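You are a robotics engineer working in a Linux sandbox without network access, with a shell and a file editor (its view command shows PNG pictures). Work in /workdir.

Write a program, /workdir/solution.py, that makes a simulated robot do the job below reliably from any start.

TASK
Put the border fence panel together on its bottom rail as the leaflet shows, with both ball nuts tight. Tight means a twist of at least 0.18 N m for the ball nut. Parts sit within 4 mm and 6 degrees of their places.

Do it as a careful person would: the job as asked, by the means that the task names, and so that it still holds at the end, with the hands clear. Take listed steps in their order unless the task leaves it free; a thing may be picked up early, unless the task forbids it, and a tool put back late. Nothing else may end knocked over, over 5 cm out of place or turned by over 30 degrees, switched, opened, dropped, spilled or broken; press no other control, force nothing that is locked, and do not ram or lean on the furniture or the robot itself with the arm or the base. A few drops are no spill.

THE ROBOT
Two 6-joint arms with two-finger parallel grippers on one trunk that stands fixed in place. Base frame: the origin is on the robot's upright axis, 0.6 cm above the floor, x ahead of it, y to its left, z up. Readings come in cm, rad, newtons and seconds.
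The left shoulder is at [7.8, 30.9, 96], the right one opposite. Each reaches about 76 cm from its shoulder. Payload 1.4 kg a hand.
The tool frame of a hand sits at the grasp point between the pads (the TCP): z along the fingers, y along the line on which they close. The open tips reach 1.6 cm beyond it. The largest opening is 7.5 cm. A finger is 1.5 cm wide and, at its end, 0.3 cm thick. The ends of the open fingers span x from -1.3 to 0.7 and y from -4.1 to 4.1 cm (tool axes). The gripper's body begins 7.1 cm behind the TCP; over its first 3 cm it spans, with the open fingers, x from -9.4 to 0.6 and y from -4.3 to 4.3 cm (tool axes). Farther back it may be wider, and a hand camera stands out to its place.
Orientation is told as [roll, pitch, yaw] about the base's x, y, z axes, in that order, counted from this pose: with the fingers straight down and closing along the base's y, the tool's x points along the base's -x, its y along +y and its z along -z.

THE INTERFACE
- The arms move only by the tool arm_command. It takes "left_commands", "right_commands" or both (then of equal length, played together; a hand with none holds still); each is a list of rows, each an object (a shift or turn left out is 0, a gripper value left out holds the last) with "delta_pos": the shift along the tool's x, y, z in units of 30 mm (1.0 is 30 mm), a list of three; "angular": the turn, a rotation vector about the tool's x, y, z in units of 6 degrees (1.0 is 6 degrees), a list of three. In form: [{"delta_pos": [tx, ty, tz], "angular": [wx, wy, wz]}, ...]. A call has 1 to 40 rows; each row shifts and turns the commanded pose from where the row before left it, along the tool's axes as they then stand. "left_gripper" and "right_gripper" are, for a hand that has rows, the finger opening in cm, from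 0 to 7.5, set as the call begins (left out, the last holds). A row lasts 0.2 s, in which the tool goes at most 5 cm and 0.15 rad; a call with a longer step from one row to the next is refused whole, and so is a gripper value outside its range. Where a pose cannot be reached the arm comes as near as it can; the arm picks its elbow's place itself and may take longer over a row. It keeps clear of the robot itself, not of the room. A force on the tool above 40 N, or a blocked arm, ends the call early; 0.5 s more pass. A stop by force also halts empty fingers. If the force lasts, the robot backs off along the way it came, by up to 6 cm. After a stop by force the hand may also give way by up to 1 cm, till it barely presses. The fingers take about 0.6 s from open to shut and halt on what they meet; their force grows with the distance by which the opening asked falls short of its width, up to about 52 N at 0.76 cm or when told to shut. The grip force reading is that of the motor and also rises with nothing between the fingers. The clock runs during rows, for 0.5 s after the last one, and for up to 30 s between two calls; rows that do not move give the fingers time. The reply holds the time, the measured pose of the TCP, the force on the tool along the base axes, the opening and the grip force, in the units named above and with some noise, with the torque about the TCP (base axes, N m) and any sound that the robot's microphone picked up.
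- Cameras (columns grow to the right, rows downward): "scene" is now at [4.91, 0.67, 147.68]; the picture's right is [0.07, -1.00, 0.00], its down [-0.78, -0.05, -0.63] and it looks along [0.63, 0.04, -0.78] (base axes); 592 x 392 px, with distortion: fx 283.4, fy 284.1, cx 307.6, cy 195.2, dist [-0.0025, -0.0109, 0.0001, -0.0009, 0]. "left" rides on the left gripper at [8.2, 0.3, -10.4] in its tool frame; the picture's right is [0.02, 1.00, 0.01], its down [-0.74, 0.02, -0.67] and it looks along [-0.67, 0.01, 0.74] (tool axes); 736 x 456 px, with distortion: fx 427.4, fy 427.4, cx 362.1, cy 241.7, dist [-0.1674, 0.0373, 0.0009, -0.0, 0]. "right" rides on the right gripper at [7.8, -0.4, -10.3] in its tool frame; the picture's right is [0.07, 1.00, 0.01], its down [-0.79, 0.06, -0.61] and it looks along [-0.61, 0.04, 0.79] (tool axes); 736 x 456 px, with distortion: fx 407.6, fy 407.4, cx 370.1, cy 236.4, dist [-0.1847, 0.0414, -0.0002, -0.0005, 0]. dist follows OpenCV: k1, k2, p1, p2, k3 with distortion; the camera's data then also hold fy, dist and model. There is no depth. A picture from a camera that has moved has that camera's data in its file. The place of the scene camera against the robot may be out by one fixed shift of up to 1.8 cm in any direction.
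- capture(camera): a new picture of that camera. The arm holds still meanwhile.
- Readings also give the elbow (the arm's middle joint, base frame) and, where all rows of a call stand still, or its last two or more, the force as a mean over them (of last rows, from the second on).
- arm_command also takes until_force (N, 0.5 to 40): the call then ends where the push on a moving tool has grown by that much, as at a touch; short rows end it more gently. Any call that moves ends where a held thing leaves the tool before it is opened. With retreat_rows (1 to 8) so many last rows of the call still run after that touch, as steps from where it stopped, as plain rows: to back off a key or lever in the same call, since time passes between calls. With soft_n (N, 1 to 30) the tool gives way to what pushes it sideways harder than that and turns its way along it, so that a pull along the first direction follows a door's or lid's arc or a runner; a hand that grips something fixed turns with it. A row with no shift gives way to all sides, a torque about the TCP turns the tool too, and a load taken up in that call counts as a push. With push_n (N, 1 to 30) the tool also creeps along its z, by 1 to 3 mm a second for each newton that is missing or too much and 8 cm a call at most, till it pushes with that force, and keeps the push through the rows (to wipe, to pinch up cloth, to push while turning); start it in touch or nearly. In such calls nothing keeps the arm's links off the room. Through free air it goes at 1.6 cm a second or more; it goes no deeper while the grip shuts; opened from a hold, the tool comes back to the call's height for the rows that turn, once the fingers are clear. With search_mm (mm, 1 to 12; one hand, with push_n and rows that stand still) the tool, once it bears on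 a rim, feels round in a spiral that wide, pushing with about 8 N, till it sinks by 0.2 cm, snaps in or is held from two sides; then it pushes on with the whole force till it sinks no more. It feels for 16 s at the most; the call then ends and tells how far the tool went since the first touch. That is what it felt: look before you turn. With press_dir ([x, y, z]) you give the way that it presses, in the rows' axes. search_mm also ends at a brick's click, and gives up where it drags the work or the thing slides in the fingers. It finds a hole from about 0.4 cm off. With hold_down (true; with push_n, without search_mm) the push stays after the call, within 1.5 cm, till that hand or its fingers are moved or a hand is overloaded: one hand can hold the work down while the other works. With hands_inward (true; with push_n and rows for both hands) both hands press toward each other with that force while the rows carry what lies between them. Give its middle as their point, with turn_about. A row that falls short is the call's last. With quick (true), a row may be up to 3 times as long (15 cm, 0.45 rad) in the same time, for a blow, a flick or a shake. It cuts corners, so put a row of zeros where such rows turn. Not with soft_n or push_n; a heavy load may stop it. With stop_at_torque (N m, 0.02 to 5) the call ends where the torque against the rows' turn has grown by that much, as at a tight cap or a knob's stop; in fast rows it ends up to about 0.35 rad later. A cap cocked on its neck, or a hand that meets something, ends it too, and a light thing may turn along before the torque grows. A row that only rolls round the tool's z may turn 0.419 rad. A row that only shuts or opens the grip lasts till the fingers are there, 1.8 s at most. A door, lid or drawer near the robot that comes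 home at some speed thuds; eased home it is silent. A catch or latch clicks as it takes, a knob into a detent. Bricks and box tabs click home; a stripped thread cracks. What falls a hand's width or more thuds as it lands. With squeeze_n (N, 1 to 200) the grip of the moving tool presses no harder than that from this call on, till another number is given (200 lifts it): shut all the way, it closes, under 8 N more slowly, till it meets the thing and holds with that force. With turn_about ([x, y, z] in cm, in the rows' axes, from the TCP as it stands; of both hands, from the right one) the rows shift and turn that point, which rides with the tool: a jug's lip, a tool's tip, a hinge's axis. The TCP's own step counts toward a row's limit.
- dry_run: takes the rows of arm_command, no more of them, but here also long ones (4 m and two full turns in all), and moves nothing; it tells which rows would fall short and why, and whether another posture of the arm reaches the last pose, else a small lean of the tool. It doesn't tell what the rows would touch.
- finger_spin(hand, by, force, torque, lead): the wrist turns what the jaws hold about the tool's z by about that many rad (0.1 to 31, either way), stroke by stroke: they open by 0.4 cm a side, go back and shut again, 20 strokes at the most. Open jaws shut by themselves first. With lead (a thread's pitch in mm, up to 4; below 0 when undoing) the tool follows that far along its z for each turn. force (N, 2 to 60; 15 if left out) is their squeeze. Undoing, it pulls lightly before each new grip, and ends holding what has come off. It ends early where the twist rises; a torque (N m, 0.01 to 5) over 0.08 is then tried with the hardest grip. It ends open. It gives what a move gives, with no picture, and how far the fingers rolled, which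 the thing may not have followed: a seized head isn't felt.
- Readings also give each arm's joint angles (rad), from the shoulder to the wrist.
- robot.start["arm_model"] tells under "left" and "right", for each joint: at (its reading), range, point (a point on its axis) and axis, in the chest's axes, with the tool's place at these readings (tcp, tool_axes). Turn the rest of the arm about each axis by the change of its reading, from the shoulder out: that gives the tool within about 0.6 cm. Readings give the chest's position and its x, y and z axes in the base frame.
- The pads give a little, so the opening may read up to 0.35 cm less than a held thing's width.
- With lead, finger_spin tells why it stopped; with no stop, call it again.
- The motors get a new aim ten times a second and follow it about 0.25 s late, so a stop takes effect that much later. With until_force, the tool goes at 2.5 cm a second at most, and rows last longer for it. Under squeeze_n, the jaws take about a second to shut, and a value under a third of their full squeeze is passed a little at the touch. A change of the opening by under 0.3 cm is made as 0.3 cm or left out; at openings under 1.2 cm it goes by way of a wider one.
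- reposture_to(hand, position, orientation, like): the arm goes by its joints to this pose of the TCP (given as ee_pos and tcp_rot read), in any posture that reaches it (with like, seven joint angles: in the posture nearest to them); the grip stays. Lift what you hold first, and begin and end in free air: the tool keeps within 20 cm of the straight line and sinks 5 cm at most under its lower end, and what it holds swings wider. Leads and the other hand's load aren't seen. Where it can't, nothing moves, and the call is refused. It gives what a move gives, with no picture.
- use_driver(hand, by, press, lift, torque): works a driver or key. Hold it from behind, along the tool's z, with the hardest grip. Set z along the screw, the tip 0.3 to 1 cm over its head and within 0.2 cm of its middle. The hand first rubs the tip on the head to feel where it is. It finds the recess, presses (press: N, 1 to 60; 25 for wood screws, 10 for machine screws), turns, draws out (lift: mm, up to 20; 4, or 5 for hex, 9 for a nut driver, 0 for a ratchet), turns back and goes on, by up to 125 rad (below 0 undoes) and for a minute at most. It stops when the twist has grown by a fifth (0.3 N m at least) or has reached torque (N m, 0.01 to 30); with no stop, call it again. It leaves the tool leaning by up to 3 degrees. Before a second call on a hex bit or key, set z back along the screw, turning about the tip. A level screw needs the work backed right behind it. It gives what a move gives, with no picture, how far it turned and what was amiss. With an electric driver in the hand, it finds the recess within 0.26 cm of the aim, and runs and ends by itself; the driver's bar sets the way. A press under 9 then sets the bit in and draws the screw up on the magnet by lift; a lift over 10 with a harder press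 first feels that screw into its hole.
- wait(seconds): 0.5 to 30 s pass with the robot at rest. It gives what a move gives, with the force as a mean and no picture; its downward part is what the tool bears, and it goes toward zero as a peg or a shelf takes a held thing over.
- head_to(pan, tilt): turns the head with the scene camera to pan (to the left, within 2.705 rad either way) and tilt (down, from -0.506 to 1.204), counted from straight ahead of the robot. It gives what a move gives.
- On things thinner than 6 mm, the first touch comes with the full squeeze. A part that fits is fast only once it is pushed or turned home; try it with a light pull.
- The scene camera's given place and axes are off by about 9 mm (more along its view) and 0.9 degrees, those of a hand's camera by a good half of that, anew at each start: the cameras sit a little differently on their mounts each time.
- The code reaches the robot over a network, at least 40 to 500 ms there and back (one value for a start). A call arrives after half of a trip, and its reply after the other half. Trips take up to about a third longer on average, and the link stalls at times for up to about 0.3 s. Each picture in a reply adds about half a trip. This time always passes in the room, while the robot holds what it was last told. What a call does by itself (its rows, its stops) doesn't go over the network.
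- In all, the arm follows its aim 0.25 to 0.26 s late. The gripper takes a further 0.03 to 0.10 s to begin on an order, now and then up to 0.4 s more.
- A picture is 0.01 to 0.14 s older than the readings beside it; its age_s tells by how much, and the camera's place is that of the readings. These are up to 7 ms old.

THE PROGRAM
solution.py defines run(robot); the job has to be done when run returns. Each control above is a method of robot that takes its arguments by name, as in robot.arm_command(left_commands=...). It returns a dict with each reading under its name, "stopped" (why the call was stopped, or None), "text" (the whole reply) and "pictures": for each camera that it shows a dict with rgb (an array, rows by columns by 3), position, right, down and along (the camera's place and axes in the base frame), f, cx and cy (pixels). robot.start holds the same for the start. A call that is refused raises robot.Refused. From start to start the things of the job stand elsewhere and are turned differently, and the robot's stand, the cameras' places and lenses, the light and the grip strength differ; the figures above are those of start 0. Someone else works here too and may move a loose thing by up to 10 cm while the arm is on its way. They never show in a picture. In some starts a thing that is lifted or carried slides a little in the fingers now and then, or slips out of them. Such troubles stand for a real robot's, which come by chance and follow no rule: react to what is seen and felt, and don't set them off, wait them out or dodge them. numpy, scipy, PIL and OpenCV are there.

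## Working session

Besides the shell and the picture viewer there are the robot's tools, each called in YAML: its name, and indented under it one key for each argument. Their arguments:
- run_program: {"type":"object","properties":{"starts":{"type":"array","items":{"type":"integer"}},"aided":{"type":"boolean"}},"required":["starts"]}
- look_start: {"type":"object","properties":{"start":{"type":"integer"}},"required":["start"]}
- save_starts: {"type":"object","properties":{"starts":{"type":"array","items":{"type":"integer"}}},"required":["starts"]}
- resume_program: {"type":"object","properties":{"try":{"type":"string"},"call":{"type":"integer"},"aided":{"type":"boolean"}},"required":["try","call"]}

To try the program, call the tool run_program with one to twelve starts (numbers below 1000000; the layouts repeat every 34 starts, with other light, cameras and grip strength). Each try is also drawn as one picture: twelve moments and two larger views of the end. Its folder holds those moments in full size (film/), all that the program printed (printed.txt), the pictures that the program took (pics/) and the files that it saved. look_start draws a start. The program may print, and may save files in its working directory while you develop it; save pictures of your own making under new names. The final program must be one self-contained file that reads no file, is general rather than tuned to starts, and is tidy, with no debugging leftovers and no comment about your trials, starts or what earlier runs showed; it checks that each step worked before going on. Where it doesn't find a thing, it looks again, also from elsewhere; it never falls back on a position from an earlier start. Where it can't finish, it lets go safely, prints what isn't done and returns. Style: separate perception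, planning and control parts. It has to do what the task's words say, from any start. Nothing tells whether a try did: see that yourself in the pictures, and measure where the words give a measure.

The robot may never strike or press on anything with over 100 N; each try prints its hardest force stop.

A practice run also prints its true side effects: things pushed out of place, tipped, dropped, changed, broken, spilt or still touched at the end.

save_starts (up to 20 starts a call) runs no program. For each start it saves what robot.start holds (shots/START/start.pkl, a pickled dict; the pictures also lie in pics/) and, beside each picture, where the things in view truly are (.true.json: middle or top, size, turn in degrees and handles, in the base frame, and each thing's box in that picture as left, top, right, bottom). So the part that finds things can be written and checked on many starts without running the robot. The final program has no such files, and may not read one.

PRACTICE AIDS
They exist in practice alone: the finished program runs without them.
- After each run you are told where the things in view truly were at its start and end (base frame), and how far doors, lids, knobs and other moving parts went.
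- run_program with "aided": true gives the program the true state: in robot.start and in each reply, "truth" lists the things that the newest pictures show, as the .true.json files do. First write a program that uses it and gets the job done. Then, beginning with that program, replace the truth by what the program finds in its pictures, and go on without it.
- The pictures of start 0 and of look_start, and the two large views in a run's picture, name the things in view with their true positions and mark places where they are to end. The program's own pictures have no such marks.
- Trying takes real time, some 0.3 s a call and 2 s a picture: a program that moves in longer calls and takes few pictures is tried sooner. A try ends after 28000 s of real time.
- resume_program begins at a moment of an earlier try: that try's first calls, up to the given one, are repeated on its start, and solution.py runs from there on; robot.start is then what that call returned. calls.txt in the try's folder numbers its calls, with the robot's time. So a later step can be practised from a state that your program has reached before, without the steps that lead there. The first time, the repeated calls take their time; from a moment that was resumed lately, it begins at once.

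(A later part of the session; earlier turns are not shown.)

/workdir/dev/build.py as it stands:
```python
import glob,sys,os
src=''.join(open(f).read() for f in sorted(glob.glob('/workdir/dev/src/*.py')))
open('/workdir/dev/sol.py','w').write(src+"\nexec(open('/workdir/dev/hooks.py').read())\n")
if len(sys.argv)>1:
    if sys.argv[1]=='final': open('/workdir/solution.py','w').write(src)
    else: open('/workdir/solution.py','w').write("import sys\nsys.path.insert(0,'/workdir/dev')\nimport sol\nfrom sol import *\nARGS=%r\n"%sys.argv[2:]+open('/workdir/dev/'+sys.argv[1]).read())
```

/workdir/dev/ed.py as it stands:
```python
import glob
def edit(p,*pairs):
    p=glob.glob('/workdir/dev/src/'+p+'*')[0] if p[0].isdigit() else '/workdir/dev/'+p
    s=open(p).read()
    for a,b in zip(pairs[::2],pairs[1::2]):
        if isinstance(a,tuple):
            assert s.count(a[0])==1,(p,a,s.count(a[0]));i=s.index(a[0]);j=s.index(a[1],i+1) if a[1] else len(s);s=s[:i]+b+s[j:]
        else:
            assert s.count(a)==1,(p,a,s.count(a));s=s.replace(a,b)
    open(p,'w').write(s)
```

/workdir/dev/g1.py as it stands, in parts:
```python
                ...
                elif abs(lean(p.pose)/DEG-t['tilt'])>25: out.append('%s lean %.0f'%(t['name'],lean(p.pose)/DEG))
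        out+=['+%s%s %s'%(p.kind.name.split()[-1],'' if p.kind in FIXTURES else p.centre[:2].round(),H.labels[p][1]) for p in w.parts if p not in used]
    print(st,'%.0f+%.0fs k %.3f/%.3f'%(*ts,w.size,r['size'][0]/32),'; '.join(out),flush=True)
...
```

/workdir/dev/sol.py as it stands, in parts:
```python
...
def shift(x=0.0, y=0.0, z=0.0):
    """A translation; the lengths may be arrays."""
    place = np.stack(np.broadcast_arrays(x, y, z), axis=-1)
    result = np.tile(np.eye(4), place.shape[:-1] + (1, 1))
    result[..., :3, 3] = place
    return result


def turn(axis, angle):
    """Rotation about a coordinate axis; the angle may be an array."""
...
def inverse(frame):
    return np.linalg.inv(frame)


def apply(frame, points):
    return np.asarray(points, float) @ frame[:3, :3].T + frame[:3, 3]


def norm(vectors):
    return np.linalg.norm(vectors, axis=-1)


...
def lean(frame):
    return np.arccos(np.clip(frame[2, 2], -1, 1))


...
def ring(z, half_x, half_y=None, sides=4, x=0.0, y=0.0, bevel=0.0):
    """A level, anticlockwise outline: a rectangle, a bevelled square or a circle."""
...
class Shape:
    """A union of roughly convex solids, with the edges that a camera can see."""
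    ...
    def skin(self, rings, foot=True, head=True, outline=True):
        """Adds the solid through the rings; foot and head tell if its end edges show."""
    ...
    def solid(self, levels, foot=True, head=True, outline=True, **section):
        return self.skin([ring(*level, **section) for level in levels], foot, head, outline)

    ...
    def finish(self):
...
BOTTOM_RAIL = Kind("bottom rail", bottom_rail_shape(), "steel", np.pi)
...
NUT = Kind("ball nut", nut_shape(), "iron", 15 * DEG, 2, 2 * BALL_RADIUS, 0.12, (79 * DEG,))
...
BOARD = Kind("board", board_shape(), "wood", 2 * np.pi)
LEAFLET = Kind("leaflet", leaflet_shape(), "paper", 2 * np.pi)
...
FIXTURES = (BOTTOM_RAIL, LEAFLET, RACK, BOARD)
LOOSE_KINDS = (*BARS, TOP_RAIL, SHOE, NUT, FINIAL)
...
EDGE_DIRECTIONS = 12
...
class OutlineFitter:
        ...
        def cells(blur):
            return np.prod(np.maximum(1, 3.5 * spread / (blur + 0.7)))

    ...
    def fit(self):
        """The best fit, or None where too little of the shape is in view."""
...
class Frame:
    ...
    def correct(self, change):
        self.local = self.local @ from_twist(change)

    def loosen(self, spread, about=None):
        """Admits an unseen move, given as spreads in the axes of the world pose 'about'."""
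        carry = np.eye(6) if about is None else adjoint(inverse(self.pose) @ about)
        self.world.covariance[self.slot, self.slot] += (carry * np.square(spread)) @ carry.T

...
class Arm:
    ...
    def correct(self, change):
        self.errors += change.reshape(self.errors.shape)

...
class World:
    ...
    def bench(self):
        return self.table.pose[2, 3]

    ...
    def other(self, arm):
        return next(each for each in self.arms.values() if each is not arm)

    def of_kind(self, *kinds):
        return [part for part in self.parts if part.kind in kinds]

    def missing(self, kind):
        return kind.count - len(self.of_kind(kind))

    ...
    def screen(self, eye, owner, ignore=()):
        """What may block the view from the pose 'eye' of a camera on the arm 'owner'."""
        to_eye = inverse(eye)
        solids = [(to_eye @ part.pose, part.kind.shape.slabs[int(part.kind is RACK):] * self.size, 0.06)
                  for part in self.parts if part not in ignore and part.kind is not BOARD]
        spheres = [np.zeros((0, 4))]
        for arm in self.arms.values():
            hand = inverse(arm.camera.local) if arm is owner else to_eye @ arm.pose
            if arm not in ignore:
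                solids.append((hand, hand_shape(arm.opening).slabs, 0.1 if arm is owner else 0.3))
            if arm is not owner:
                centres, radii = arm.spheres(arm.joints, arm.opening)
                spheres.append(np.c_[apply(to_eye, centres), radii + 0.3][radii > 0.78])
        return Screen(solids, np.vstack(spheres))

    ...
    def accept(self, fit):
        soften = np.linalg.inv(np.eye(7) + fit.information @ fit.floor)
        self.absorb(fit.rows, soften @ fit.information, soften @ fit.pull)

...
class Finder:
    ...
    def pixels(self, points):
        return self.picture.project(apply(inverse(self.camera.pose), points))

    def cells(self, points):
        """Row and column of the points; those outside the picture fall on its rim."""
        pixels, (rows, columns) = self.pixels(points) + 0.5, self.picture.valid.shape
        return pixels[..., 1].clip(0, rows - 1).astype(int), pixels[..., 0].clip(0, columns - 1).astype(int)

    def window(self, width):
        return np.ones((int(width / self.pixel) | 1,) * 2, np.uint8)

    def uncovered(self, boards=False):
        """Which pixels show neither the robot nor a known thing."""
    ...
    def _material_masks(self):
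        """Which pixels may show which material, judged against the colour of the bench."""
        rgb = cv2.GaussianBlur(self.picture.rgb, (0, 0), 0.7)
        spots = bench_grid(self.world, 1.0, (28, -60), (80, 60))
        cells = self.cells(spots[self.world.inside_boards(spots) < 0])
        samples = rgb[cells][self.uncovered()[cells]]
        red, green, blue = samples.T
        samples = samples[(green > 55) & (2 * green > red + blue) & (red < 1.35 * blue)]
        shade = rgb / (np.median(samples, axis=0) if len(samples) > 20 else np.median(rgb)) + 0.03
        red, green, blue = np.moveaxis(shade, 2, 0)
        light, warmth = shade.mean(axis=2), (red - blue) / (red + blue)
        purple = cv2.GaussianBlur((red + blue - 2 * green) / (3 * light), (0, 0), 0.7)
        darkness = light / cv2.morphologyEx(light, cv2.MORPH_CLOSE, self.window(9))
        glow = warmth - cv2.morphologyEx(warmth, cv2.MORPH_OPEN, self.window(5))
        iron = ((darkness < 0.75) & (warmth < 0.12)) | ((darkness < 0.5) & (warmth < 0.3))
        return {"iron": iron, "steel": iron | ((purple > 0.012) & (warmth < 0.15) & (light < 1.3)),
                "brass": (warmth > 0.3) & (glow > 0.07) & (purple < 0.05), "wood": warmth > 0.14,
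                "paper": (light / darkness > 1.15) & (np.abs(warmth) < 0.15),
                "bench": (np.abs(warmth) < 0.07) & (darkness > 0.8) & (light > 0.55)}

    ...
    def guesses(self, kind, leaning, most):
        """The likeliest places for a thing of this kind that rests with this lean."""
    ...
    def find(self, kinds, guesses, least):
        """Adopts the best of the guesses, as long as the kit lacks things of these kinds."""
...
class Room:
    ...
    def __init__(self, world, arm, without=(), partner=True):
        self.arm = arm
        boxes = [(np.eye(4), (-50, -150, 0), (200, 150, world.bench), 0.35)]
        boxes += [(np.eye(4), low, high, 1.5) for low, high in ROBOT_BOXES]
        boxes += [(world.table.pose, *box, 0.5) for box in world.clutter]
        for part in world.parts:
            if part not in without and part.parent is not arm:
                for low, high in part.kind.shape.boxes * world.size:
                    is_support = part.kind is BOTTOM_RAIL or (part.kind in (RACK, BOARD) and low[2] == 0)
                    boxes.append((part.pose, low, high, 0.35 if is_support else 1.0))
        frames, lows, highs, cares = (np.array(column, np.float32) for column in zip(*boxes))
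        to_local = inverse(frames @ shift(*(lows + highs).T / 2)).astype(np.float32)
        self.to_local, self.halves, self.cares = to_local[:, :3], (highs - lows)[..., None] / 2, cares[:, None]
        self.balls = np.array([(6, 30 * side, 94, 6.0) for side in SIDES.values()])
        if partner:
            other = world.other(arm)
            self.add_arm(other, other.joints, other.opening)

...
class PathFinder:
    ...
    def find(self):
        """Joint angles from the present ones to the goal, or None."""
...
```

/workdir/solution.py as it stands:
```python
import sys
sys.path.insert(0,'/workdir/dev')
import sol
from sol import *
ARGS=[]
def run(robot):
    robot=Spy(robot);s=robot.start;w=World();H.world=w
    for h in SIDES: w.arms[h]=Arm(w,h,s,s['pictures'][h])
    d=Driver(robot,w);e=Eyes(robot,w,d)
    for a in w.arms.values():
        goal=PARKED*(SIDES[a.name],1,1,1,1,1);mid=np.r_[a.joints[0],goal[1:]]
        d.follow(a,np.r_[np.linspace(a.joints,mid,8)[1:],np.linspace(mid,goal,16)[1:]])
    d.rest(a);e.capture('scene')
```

View /workdir/tmp/a.png

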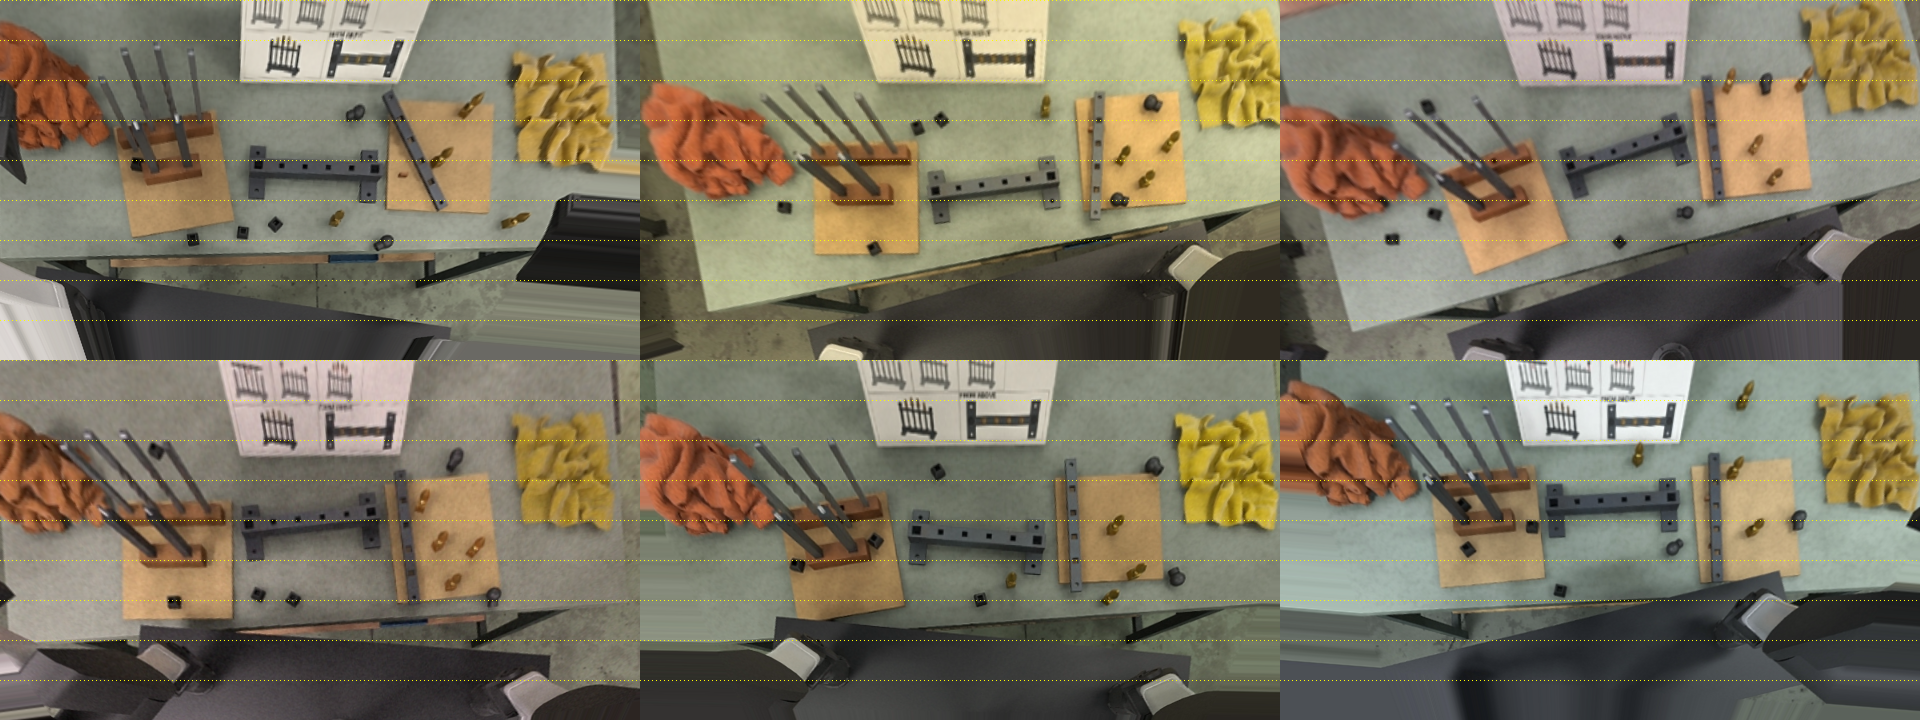

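```bash
cd /workdir/dev; cat > x/p1.py <<'E'
from ed import edit
edit('10','''    """A union of roughly convex solids, with the edges that a camera can see."""

    def __init__(self):
        self.solids = []''','''    """A union of roughly convex solids, with the edges that a camera can see. If it is motley,
    its solids differ in colour and show against each other."""

    def __init__(self, is_motley=False):
        self.is_motley, self.solids = is_motley, []''',
'Shape().solid([(0, 13.0, 14.0)','Shape(is_motley=True).solid([(0, 13.0, 14.0)',
('def leaflet_shape','@dataclass'),'''def leaflet_shape():
    """A card that leans back, toward +y, in three strips."""
    shape, edges = Shape(), [ring(24.6 * share, 20.0, 0.05, y=13.5 * share) for share in (0, 0.25, 0.6, 1)]
    for k in range(3):
        shape.skin(edges[k:k + 2], foot=k == 0, head=k == 2)
    return shape.finish()


''','''# Link number, then x, y, z''','''# The plate on which the arms stand, and the mast of the head.
ROBOT_BOXES = np.array([((-20, -42, 70), (14, 42, 90)), ((-12, -12, 90), (7, 12, 155))], float)

# Link number, then x, y, z''')
edit('50','ROBOT_BOXES = [((-20, -42, 70), (14, 42, 90)), ((-12, -12, 90), (7, 12, 155))]\n','')
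edit('20','((enter < 1) | ~rim[:, None])','((enter < 1) | ~(rim[:, None] | shape.is_motley))')
edit('30','self.arms, self.head, self.rail = {}, None, None','self.arms, self.head, self.rail, self.front = {}, None, None, None',
'''    def support(self, points):''','''    def inside_bench(self, points):
        """How far the points lie inside that part of the bench on which the kit is laid out."""
        along, back, _ = np.moveaxis(apply(inverse(self.front), points), -1, 0)
        return np.minimum(68 - np.abs(along), np.minimum(back, 62 - back))

    def support(self, points):''')
edit('40','''        for arm in world.arms.values():
            solids +=''','''        solids.append(np.array(list(itertools.product(*ROBOT_BOXES[0].T))))
        for arm in world.arms.values():
            solids +=''',
('        if kind in LOOSE_KINDS:\n            spots =','        if kind in FIXTURES'),'''        if kind is not BOTTOM_RAIL:
            spots = spots[self.world.inside_bench(spots) > 0]
''',
('    def find_fixtures','    def find_clutter'),'''    def find_front(self):
        """The bench's front edge, as a frame before the rail with x along the edge and y onto the bench."""
        yaws, gaps = (each.ravel() for each in np.meshgrid(np.arange(-0.6, 0.6, 0.01), np.arange(12, 40, 0.3)))
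        frames = self.world.rail.pose @ turn(Z, yaws) @ shift(y=-gaps)
        line, inward = frames[:, None, :3, 3] + frames[:, None, :3, 0] * np.linspace(-62, 62, 50)[:, None], frames[:, None, :3, 1]
        across = self.pixels(line[:, 30]) - self.pixels(line[:, 20])
        ways = np.round(np.arctan2(across[:, 0], -across[:, 1]) / np.pi * EDGE_DIRECTIONS).astype(int) % EDGE_DIRECTIONS
        on_bench = sum(self.masks["bench"][self.cells(line + depth * inward)] for depth in (1, 2.5, 4.5)) / 3
        shown = self.uncovered()[self.cells(line)]
        merits = (self.edges[(ways[:, None], *self.cells(line))] * on_bench ** 2 * shown).sum(axis=1)
        return frames[np.argmax(merits / (shown.sum(axis=1) + 8) - 0.005 * gaps)]

    def find_fixtures(self):
        world = self.world
        for kind in FIXTURES:
            if world.missing(kind) and (world.rail or kind is BOTTOM_RAIL):
                self.find([kind], self.guesses(kind, 0, 4), 0.2 if kind is LEAFLET else 0.3)
            world.rail = next(iter(world.of_kind(BOTTOM_RAIL)), None)
            if world.rail and world.front is None:
                world.front = self.find_front()

''',
('        if guess.holder is world.table:\n            part.loosen((8','        part.checked ='),'''        if guess.kind in (LEAFLET, BOARD):
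            part.correct(fit.change)
            return part
        if guess.holder is world.table:
            part.loosen((8, 8, 0, 0, 0, 0.3), shift(*part.centre))
        world.accept(fit)
''',
'''guess.merit = fit.merit - 0.25 * (1 - share) if fit else 0''','''is_unusual = lean(guess.place) > 0.5 and guess.kind is not NUT
        guess.merit = fit.merit - 0.25 * (1 - share) - 0.15 * is_unusual if fit else 0''')
E
PYTHONPATH=. python3 x/p1.py; python3 build.py; export OMP_NUM_THREADS=1; python3 g1.py 0 1 2 3 5 6 7 8 9 13 21 10
```

```text
0 2+3s k 1.014/0.988 picket shoe lean 180; MISS picket [50. 31.]; MISS finial [ 71. -47.]; picket shoe lean 180; picket shoe lean 180; twisted picket as plain picket; MISS finial [ 58. -42.]; picket shoe lean 180; MISS picket [58. 16.]; MISS post [45. 25.]; MISS post [47. 18.]; +leaflet 0.78/1; +rack 0.85/7; +board 0.93/3; +post[ 28. -45.] 0.81/1; +post[ 31. -51.] 0.75/3; +picket[57. 29.] 0.92/3; +picket[55. 21.] 0.71/0; +nut[ 68. -21.] 0.84/0; +shoe[73. 21.] 0.84/0
1 3+4s k 1.032/1.034 picket shoe lean 180; picket shoe lean 178; picket shoe lean 180; picket shoe lean 180; +leaflet 0.85/10; +rack 0.82/10; +board 0.81/5; +nut[ 33. -13.] 0.95/0; +shoe[56. -5.] 0.82/0
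2 2+3s k 1.039/1.019 picket shoe lean 178; picket shoe lean 180; picket shoe lean 180; picket shoe lean 179; +leaflet 0.82/7; +rack 0.75/3; +board 0.63/7; +nut[ 42. -47.] 0.87/1; +nut[ 22. -60.] 0.79/1
3 2+3s k 0.997/0.938 picket shoe lean 180; picket shoe lean 180; MISS shoe [33. 56.]; picket shoe lean 180; MISS nut [ 54. -44.]; +leaflet 0.68/6; +rack 0.82/2; +board 0.88/44; +finial[ 73. -40.] 0.97/0; +shoe[81.  2.] 1.00/0; +shoe[35. 59.] 0.99/0; +shoe[ 74. -16.] 0.96/3
5 2+3s k 1.036/0.991 picket shoe lean 179; picket shoe lean 180; picket shoe lean 180; picket shoe lean 180; +leaflet 0.72/2; +rack 0.78/3; +board 0.90/23; +nut[ 51. -49.] 0.97/0; +nut[ 30. -34.] 0.97/0
6 2+4s k 1.049/1.025 picket shoe lean 177; MISS finial [ 50. -19.]; picket shoe lean 180; twisted picket as plain picket; picket shoe lean 180; twisted picket as plain picket; MISS shoe [54. 34.]; +leaflet 0.82/4; +rack 0.67/2; +board 0.82/9; +finial[ 52. -16.] 0.90/11; +nut[ 61. -47.] 0.99/0; +shoe[ 32. -23.] 0.92/10; +nut[ 40. -18.] 0.70/0
7 2+3s k 0.975/0.959 picket shoe lean 180; MISS picket [50. 36.]; picket shoe lean 180; picket shoe lean 180; MISS picket [50. 26.]; picket shoe lean 180; +leaflet 0.72/1; +rack 0.79/7; +board 0.85/10; +picket[53. 35.] 0.58/7; +picket[53. 26.] 0.96/1; +nut[ 28. -17.] 1.00/0; +nut[72. 35.] 0.91/0
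8 2+3s k 0.988/1.041 picket shoe lean 180; picket shoe lean 180; MISS picket [45. 46.]; picket shoe lean 180; picket shoe lean 180; +leaflet 0.75/10; +rack 0.76/2; +board 0.64/3; +picket[48. 47.] 0.86/24; +nut[ 34. -32.] 0.97/1; +nut[ 65. -21.] 0.89/0
9 2+4s k 0.990/1.028 picket shoe lean 180; MISS picket [42. 48.]; picket shoe lean 180; twisted picket as plain picket; picket shoe lean 180; twisted picket as plain picket; picket shoe lean 180; +leaflet 0.80/9; +rack 0.73/13; +board 0.80/12; +picket[41. 45.] 0.81/2; +nut[ 38. -43.] 0.98/0; +nut[ 63. -35.] 0.88/0
13 3+6s k 1.077/1.050 picket shoe lean 180; MISS picket [48. 43.]; twisted picket as plain picket; twisted picket as plain picket; MISS shoe [23. 48.]; MISS finial [ 45. -41.]; +leaflet 0.66/8; +rack 0.74/8; +board 0.70/14; +picket[49. 30.] 0.72/10; +finial[46. 33.] 0.95/4; +shoe[56. 48.] 0.83/0; +shoe[70. 53.] 0.69/0; +nut[ 39. -45.] 0.81/1
21 2+4s k 1.034/1.000 picket shoe lean 180; picket shoe lean 178; picket shoe lean 180; twisted picket as plain picket; MISS finial [ 29. -46.]; picket shoe lean 180; MISS finial [ 44. -45.]; +leaflet 0.81/9; +rack 0.84/13; +board 0.60/4; +finial[ 45. -72.] 0.71/2; +finial[ 51. -83.] 0.69/0; +nut[ 32. -60.] 0.97/2; +nut[ 32. -28.] 0.95/1
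10 2+4s k 1.003/1.016 picket shoe lean 180; picket shoe lean 177; picket shoe lean 90; twisted picket as plain picket; picket shoe lean 180; +leaflet 0.84/13; +rack 0.73/6; +board 0.79/10; +nut[ 40. -29.] 0.95/0; +nut[ 35. -35.] 0.93/0bash: x/p1.py: Not a directory
python3.13: can't open file '/workdir/dev/x/p1.py': [Errno 20] Not a directory
```

View /workdir/tmp/a.png

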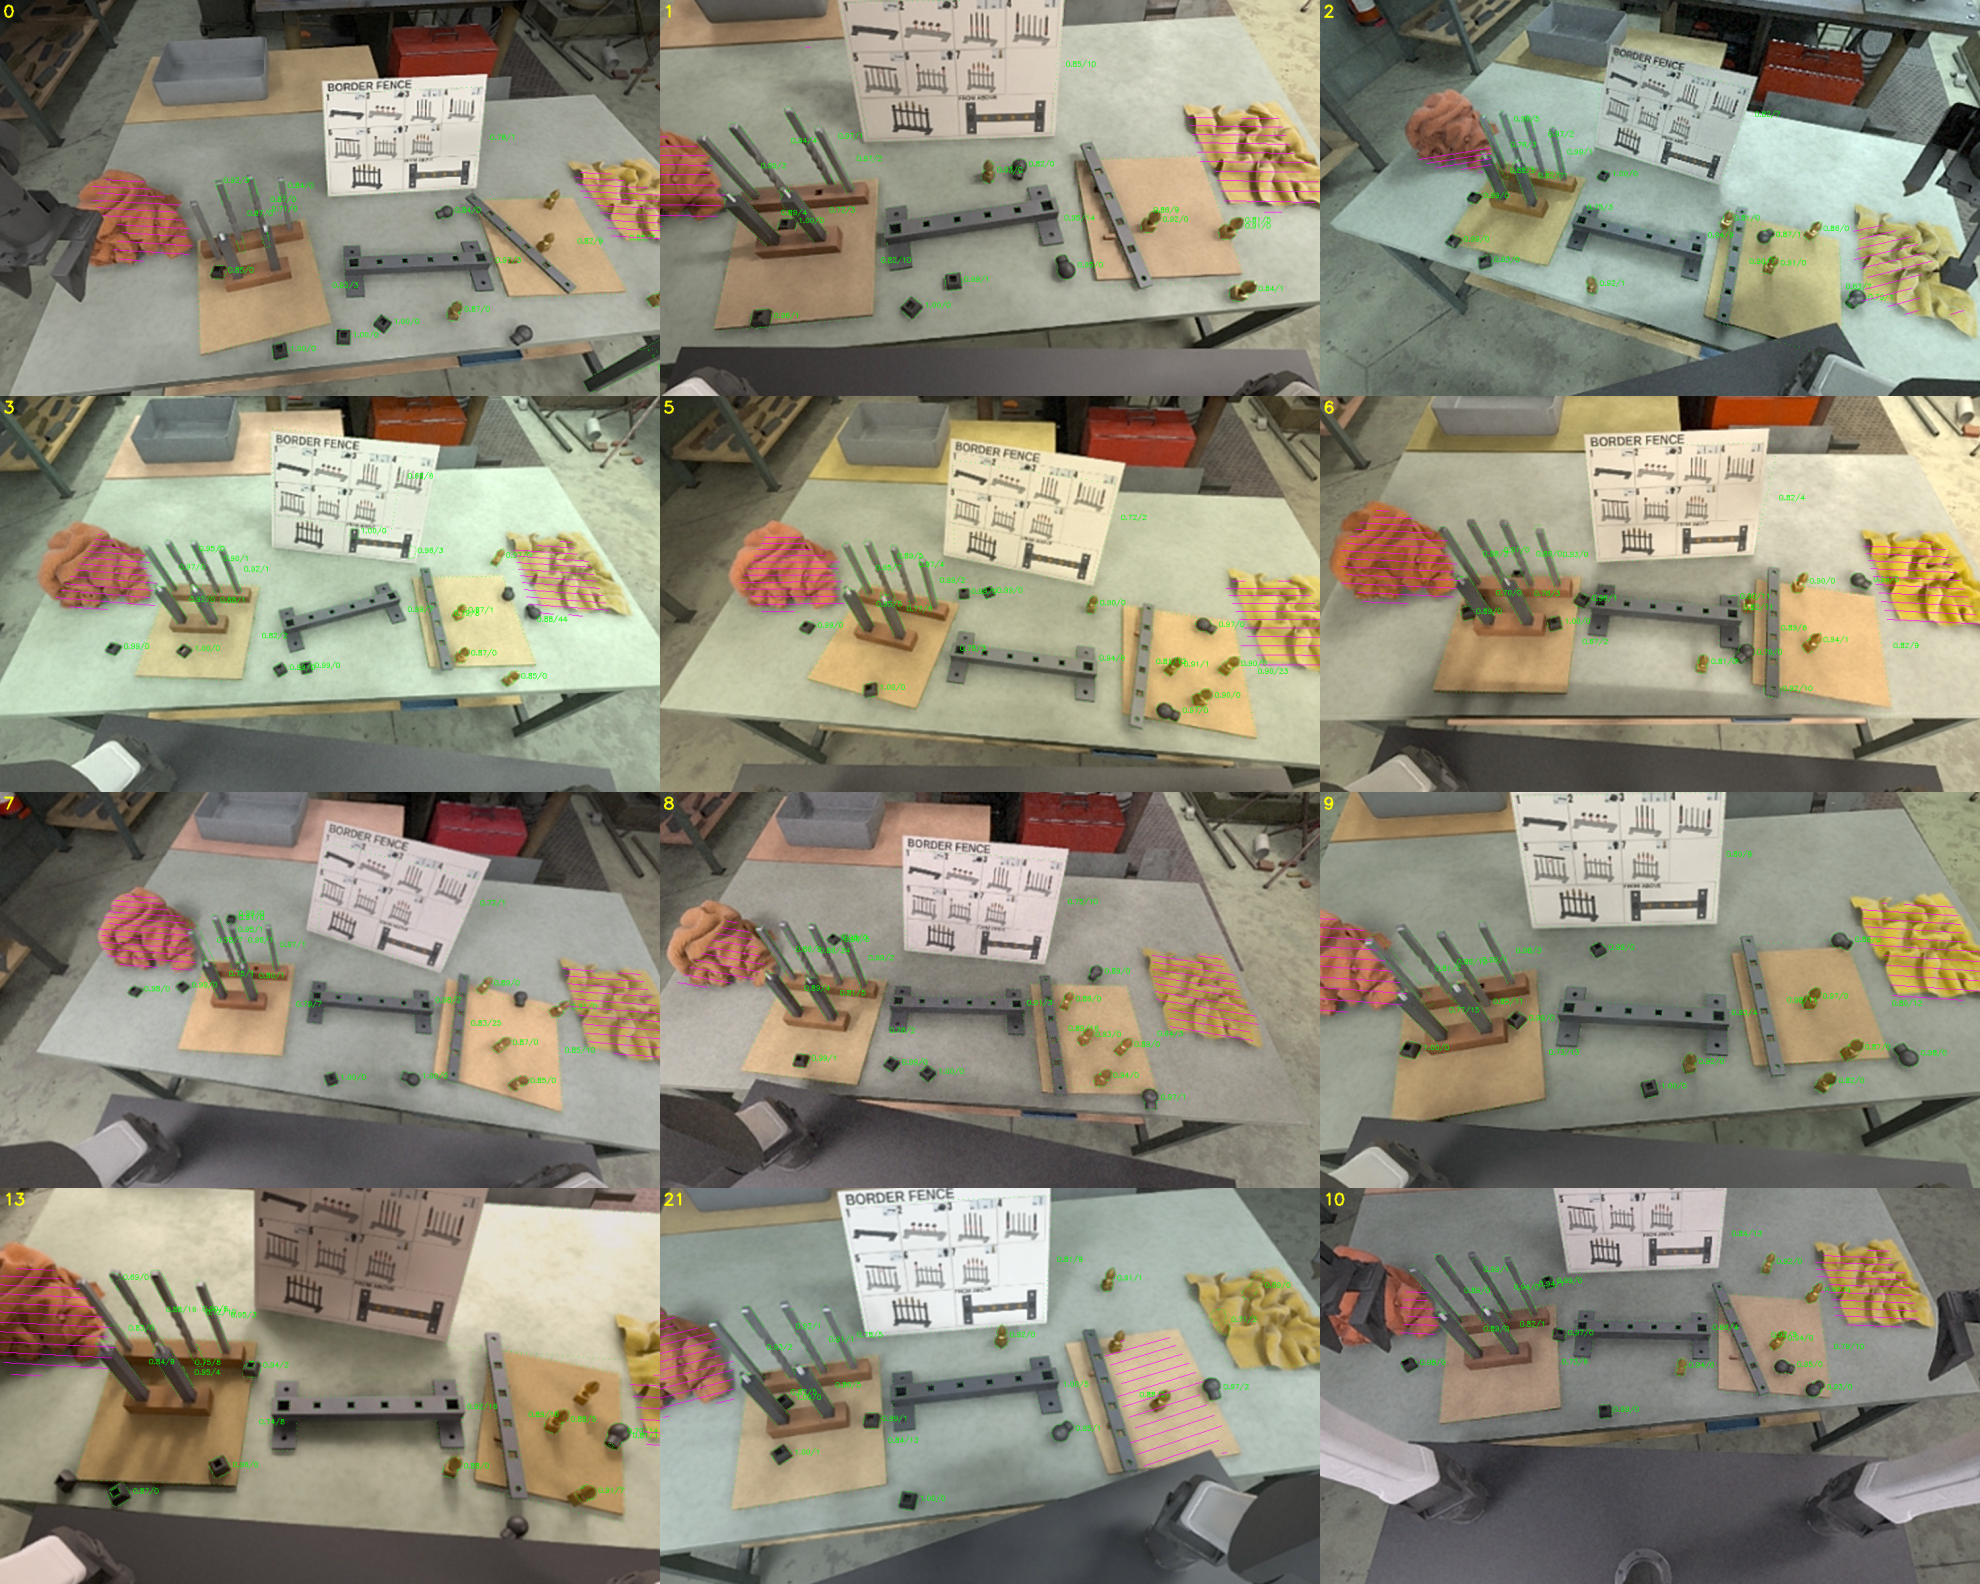

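```bash
cd /workdir/dev; rm x; python3 - <<'E'
from ed import edit
edit('10','''    """A union of roughly convex solids, with the edges that a camera can see."""

    def __init__(self):
        self.solids = []''','''    """A union of roughly convex solids, with the edges that a camera can see. If it is motley,
    its solids differ in colour and show against each other."""

    def __init__(self, is_motley=False):
        self.is_motley, self.solids = is_motley, []''',
'Shape().solid([(0, 13.0, 14.0)','Shape(is_motley=True).solid([(0, 13.0, 14.0)',
('def leaflet_shape','@dataclass'),'''def leaflet_shape():
    """A card that leans back, toward +y, in three strips."""
    shape, edges = Shape(), [ring(24.6 * share, 20.0, 0.05, y=13.5 * share) for share in (0, 0.25, 0.6, 1)]
    for k in range(3):
        shape.skin(edges[k:k + 2], foot=k == 0, head=k == 2)
    return shape.finish()


''','''# Link number, then x, y, z''','''# The plate on which the arms stand, and the mast of the head.
ROBOT_BODY = Shape().solid([(70, 17, 42), (90, 17, 42)], x=-3).solid([(90, 9.5, 12), (140, 9.5, 12)], x=-2.5).finish()

# Link number, then x, y, z''')
edit('50','ROBOT_BOXES = [((-20, -42, 70), (14, 42, 90)), ((-12, -12, 90), (7, 12, 155))]\n','','in ROBOT_BOXES]','in ROBOT_BODY.boxes]')
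edit('20','((enter < 1) | ~rim[:, None])','((enter < 1) | ~(rim[:, None] | shape.is_motley))')
edit('30','self.arms, self.head, self.rail = {}, None, None','self.arms, self.head, self.rail, self.front = {}, None, None, None',
'''        spheres = [np.zeros((0, 4))]
''','''        solids.append((to_eye, ROBOT_BODY.slabs[:1], 0.0))
        spheres = [np.zeros((0, 4))]
''',
'''    def support(self, points):''','''    def inside_bench(self, points):
        """How far the points lie inside that part of the bench on which the kit is laid out."""
        along, back, _ = np.moveaxis(apply(inverse(self.front), points), -1, 0)
        return np.minimum(68 - np.abs(along), np.minimum(back, 66 - back))

    def support(self, points):''')
edit('40','''        for arm in world.arms.values():
            solids +=''','''        solids.append(ROBOT_BODY.solids[0])
        for arm in world.arms.values():
            solids +=''',
'(light / darkness > 1.15) & (np.abs(warmth) < 0.15)','cv2.erode(darkness, self.window(8)) < 0.75',
('        if kind in LOOSE_KINDS:\n            spots =','        if kind in FIXTURES'),'''        if kind is not BOTTOM_RAIL:
            spots = spots[self.world.inside_bench(spots) > 0]
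            spots = spots[norm(spots - self.world.rail.centre) < (48 if kind in FIXTURES else 99)]
''',
('    def find_fixtures','    def find_clutter'),'''    def find_front(self):
        """The bench's front edge, as a frame before the rail with x along the edge and y onto the bench."""
        yaws, gaps = (each.ravel() for each in np.meshgrid(np.arange(-0.6, 0.6, 0.01), np.arange(12, 40, 0.3)))
        frames = self.world.rail.pose @ turn(Z, yaws) @ shift(y=-gaps)
        along, inward, _, middle = np.moveaxis(frames[:, None, :3], -1, 0)
        line = middle + along * np.linspace(-62, 62, 50)[:, None]
        run = self.pixels(line[:, 30]) - self.pixels(line[:, 20])
        ways = np.round(np.arctan2(run[:, 0], -run[:, 1]) / np.pi * EDGE_DIRECTIONS).astype(int) % EDGE_DIRECTIONS
        on_bench = sum(self.masks["bench"][self.cells(line + depth * inward)] for depth in (1, 2.5, 4.5)) / 3
        shown = self.uncovered()[self.cells(line)]
        merits = (self.edges[(ways[:, None], *self.cells(line))] * on_bench ** 2 * shown).sum(axis=1)
        return frames[np.argmax(merits / (shown.sum(axis=1) + 8) - 0.005 * gaps)]

    def find_fixtures(self):
        world = self.world
        for kind in FIXTURES:
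            if world.missing(kind) and (world.rail or kind is BOTTOM_RAIL):
                self.find([kind], self.guesses(kind, 0, 4), 0.2 if kind is LEAFLET else 0.3)
            world.rail = next(iter(world.of_kind(BOTTOM_RAIL)), None)
            if world.rail and world.front is None:
                world.front = self.find_front()

''',
('        if guess.holder is world.table:\n            part.loosen((8','        part.checked ='),'''        if guess.kind in (LEAFLET, BOARD):
            part.correct(fit.change)
            return part
        if guess.holder is world.table:
            part.loosen((8, 8, 0, 0, 0, 0.3), shift(*part.centre))
        world.accept(fit)
''',
'''guess.merit = fit.merit - 0.25 * (1 - share) if fit else 0''','''is_unusual = lean(guess.place) > 0.5 and guess.kind is not NUT
        guess.merit = fit.merit - 0.25 * (1 - share) - 0.15 * is_unusual if fit else 0''')
edit('g1.py',"for p in w.parts if p not in used]","for p in w.parts if p not in used and p.kind not in FIXTURES]")
E
python3 build.py; export OMP_NUM_THREADS=1; python3 g1.py 0 1 2 3 5 6 7 8 9 13 21 10
```

```text
0 2+2s k 0.988/0.988 MISS picket [50. 31.]; twisted picket as plain picket; picket shoe lean 180; twisted picket as plain picket; picket shoe as ball nut; +picket[52. 33.] 0.82/1; +nut[ 66. -21.] 0.99/0; +shoe[ 70. -30.] 0.84/4
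1 3+3s k 1.033/1.034 picket shoe lean 177; MISS shoe [42. 40.]; MISS picket [50. 32.]; +picket[53. 34.] 0.96/1; +nut[ 33. -13.] 0.95/0; +nut[55. -5.] 0.83/1; +shoe[ 59. -18.] 0.69/1
2 2+3s k 1.027/1.019 picket shoe as ball nut; MISS shoe [52. 21.]; twisted picket as plain picket; twisted picket as plain picket; picket shoe lean 179; +nut[ 21. -57.] 0.98/2; +nut[ 40. -45.] 0.89/0; +shoe[72. 24.] 0.86/1
3 2+2s k 0.991/0.938 picket shoe lean 180; picket shoe lean 180; MISS shoe [33. 56.]; picket shoe lean 180; MISS nut [ 54. -44.]; +finial[ 73. -40.] 0.96/0; +nut[ 60. -41.] 0.89/1; +shoe[35. 59.] 0.85/0; +nut[ 56. -47.] 0.79/0
5 2+2s k 1.019/0.991 picket shoe lean 179; +nut[ 30. -33.] 1.00/0; +nut[ 51. -48.] 0.97/0
6 2+2s k 1.051/1.025 picket shoe lean 178; twisted picket as plain picket; picket shoe lean 180; twisted picket as plain picket; MISS shoe [54. 34.]; +nut[ 61. -48.] 0.98/3; +nut[ 40. -19.] 0.75/0; +shoe[ 74. -53.] 0.67/0
7 2+2s k 0.987/0.959 picket shoe lean 180; MISS picket [50. 36.]; picket shoe as ball nut; twisted picket as plain picket; MISS picket [50. 26.]; picket shoe as ball nut; +picket[54. 36.] 0.56/4; +picket[56. 29.] 0.95/1; +nut[ 28. -17.] 0.99/0; +shoe[46. 56.] 0.88/0
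8 2+2s k 1.026/1.041 picket shoe lean 180; twisted picket as plain picket; picket shoe lean 180; picket shoe lean 180; +nut[ 32. -33.] 0.97/1; +nut[ 64. -21.] 0.94/0
9 2+3s k 1.007/1.028 twisted picket as plain picket; twisted picket as plain picket; picket shoe lean 180; +nut[ 38. -44.] 0.98/0; +nut[ 63. -35.] 0.94/0
13 3+4s k 1.057/1.050 MISS picket [48. 43.]; twisted picket as plain picket; twisted picket as plain picket; picket shoe lean 97; MISS post [39. 29.]; +post[55. 34.] 0.83/3; +picket[48. 40.] 0.56/4; +nut[ 38. -45.] 0.79/0; +nut[ 21. -26.] 0.68/0
21 3+3s k 1.025/1.000 picket shoe lean 180; picket shoe lean 178; picket shoe lean 180; twisted picket as plain picket; picket shoe lean 180; +nut[ 30. -60.] 0.99/2; +nut[ 31. -28.] 0.95/1
10 2+3s k 1.021/1.016 picket shoe lean 180; picket shoe as ball nut; twisted picket as plain picket; picket shoe lean 180; +nut[ 41. -29.] 0.95/0; +nut[ 35. -36.] 0.95/0
```

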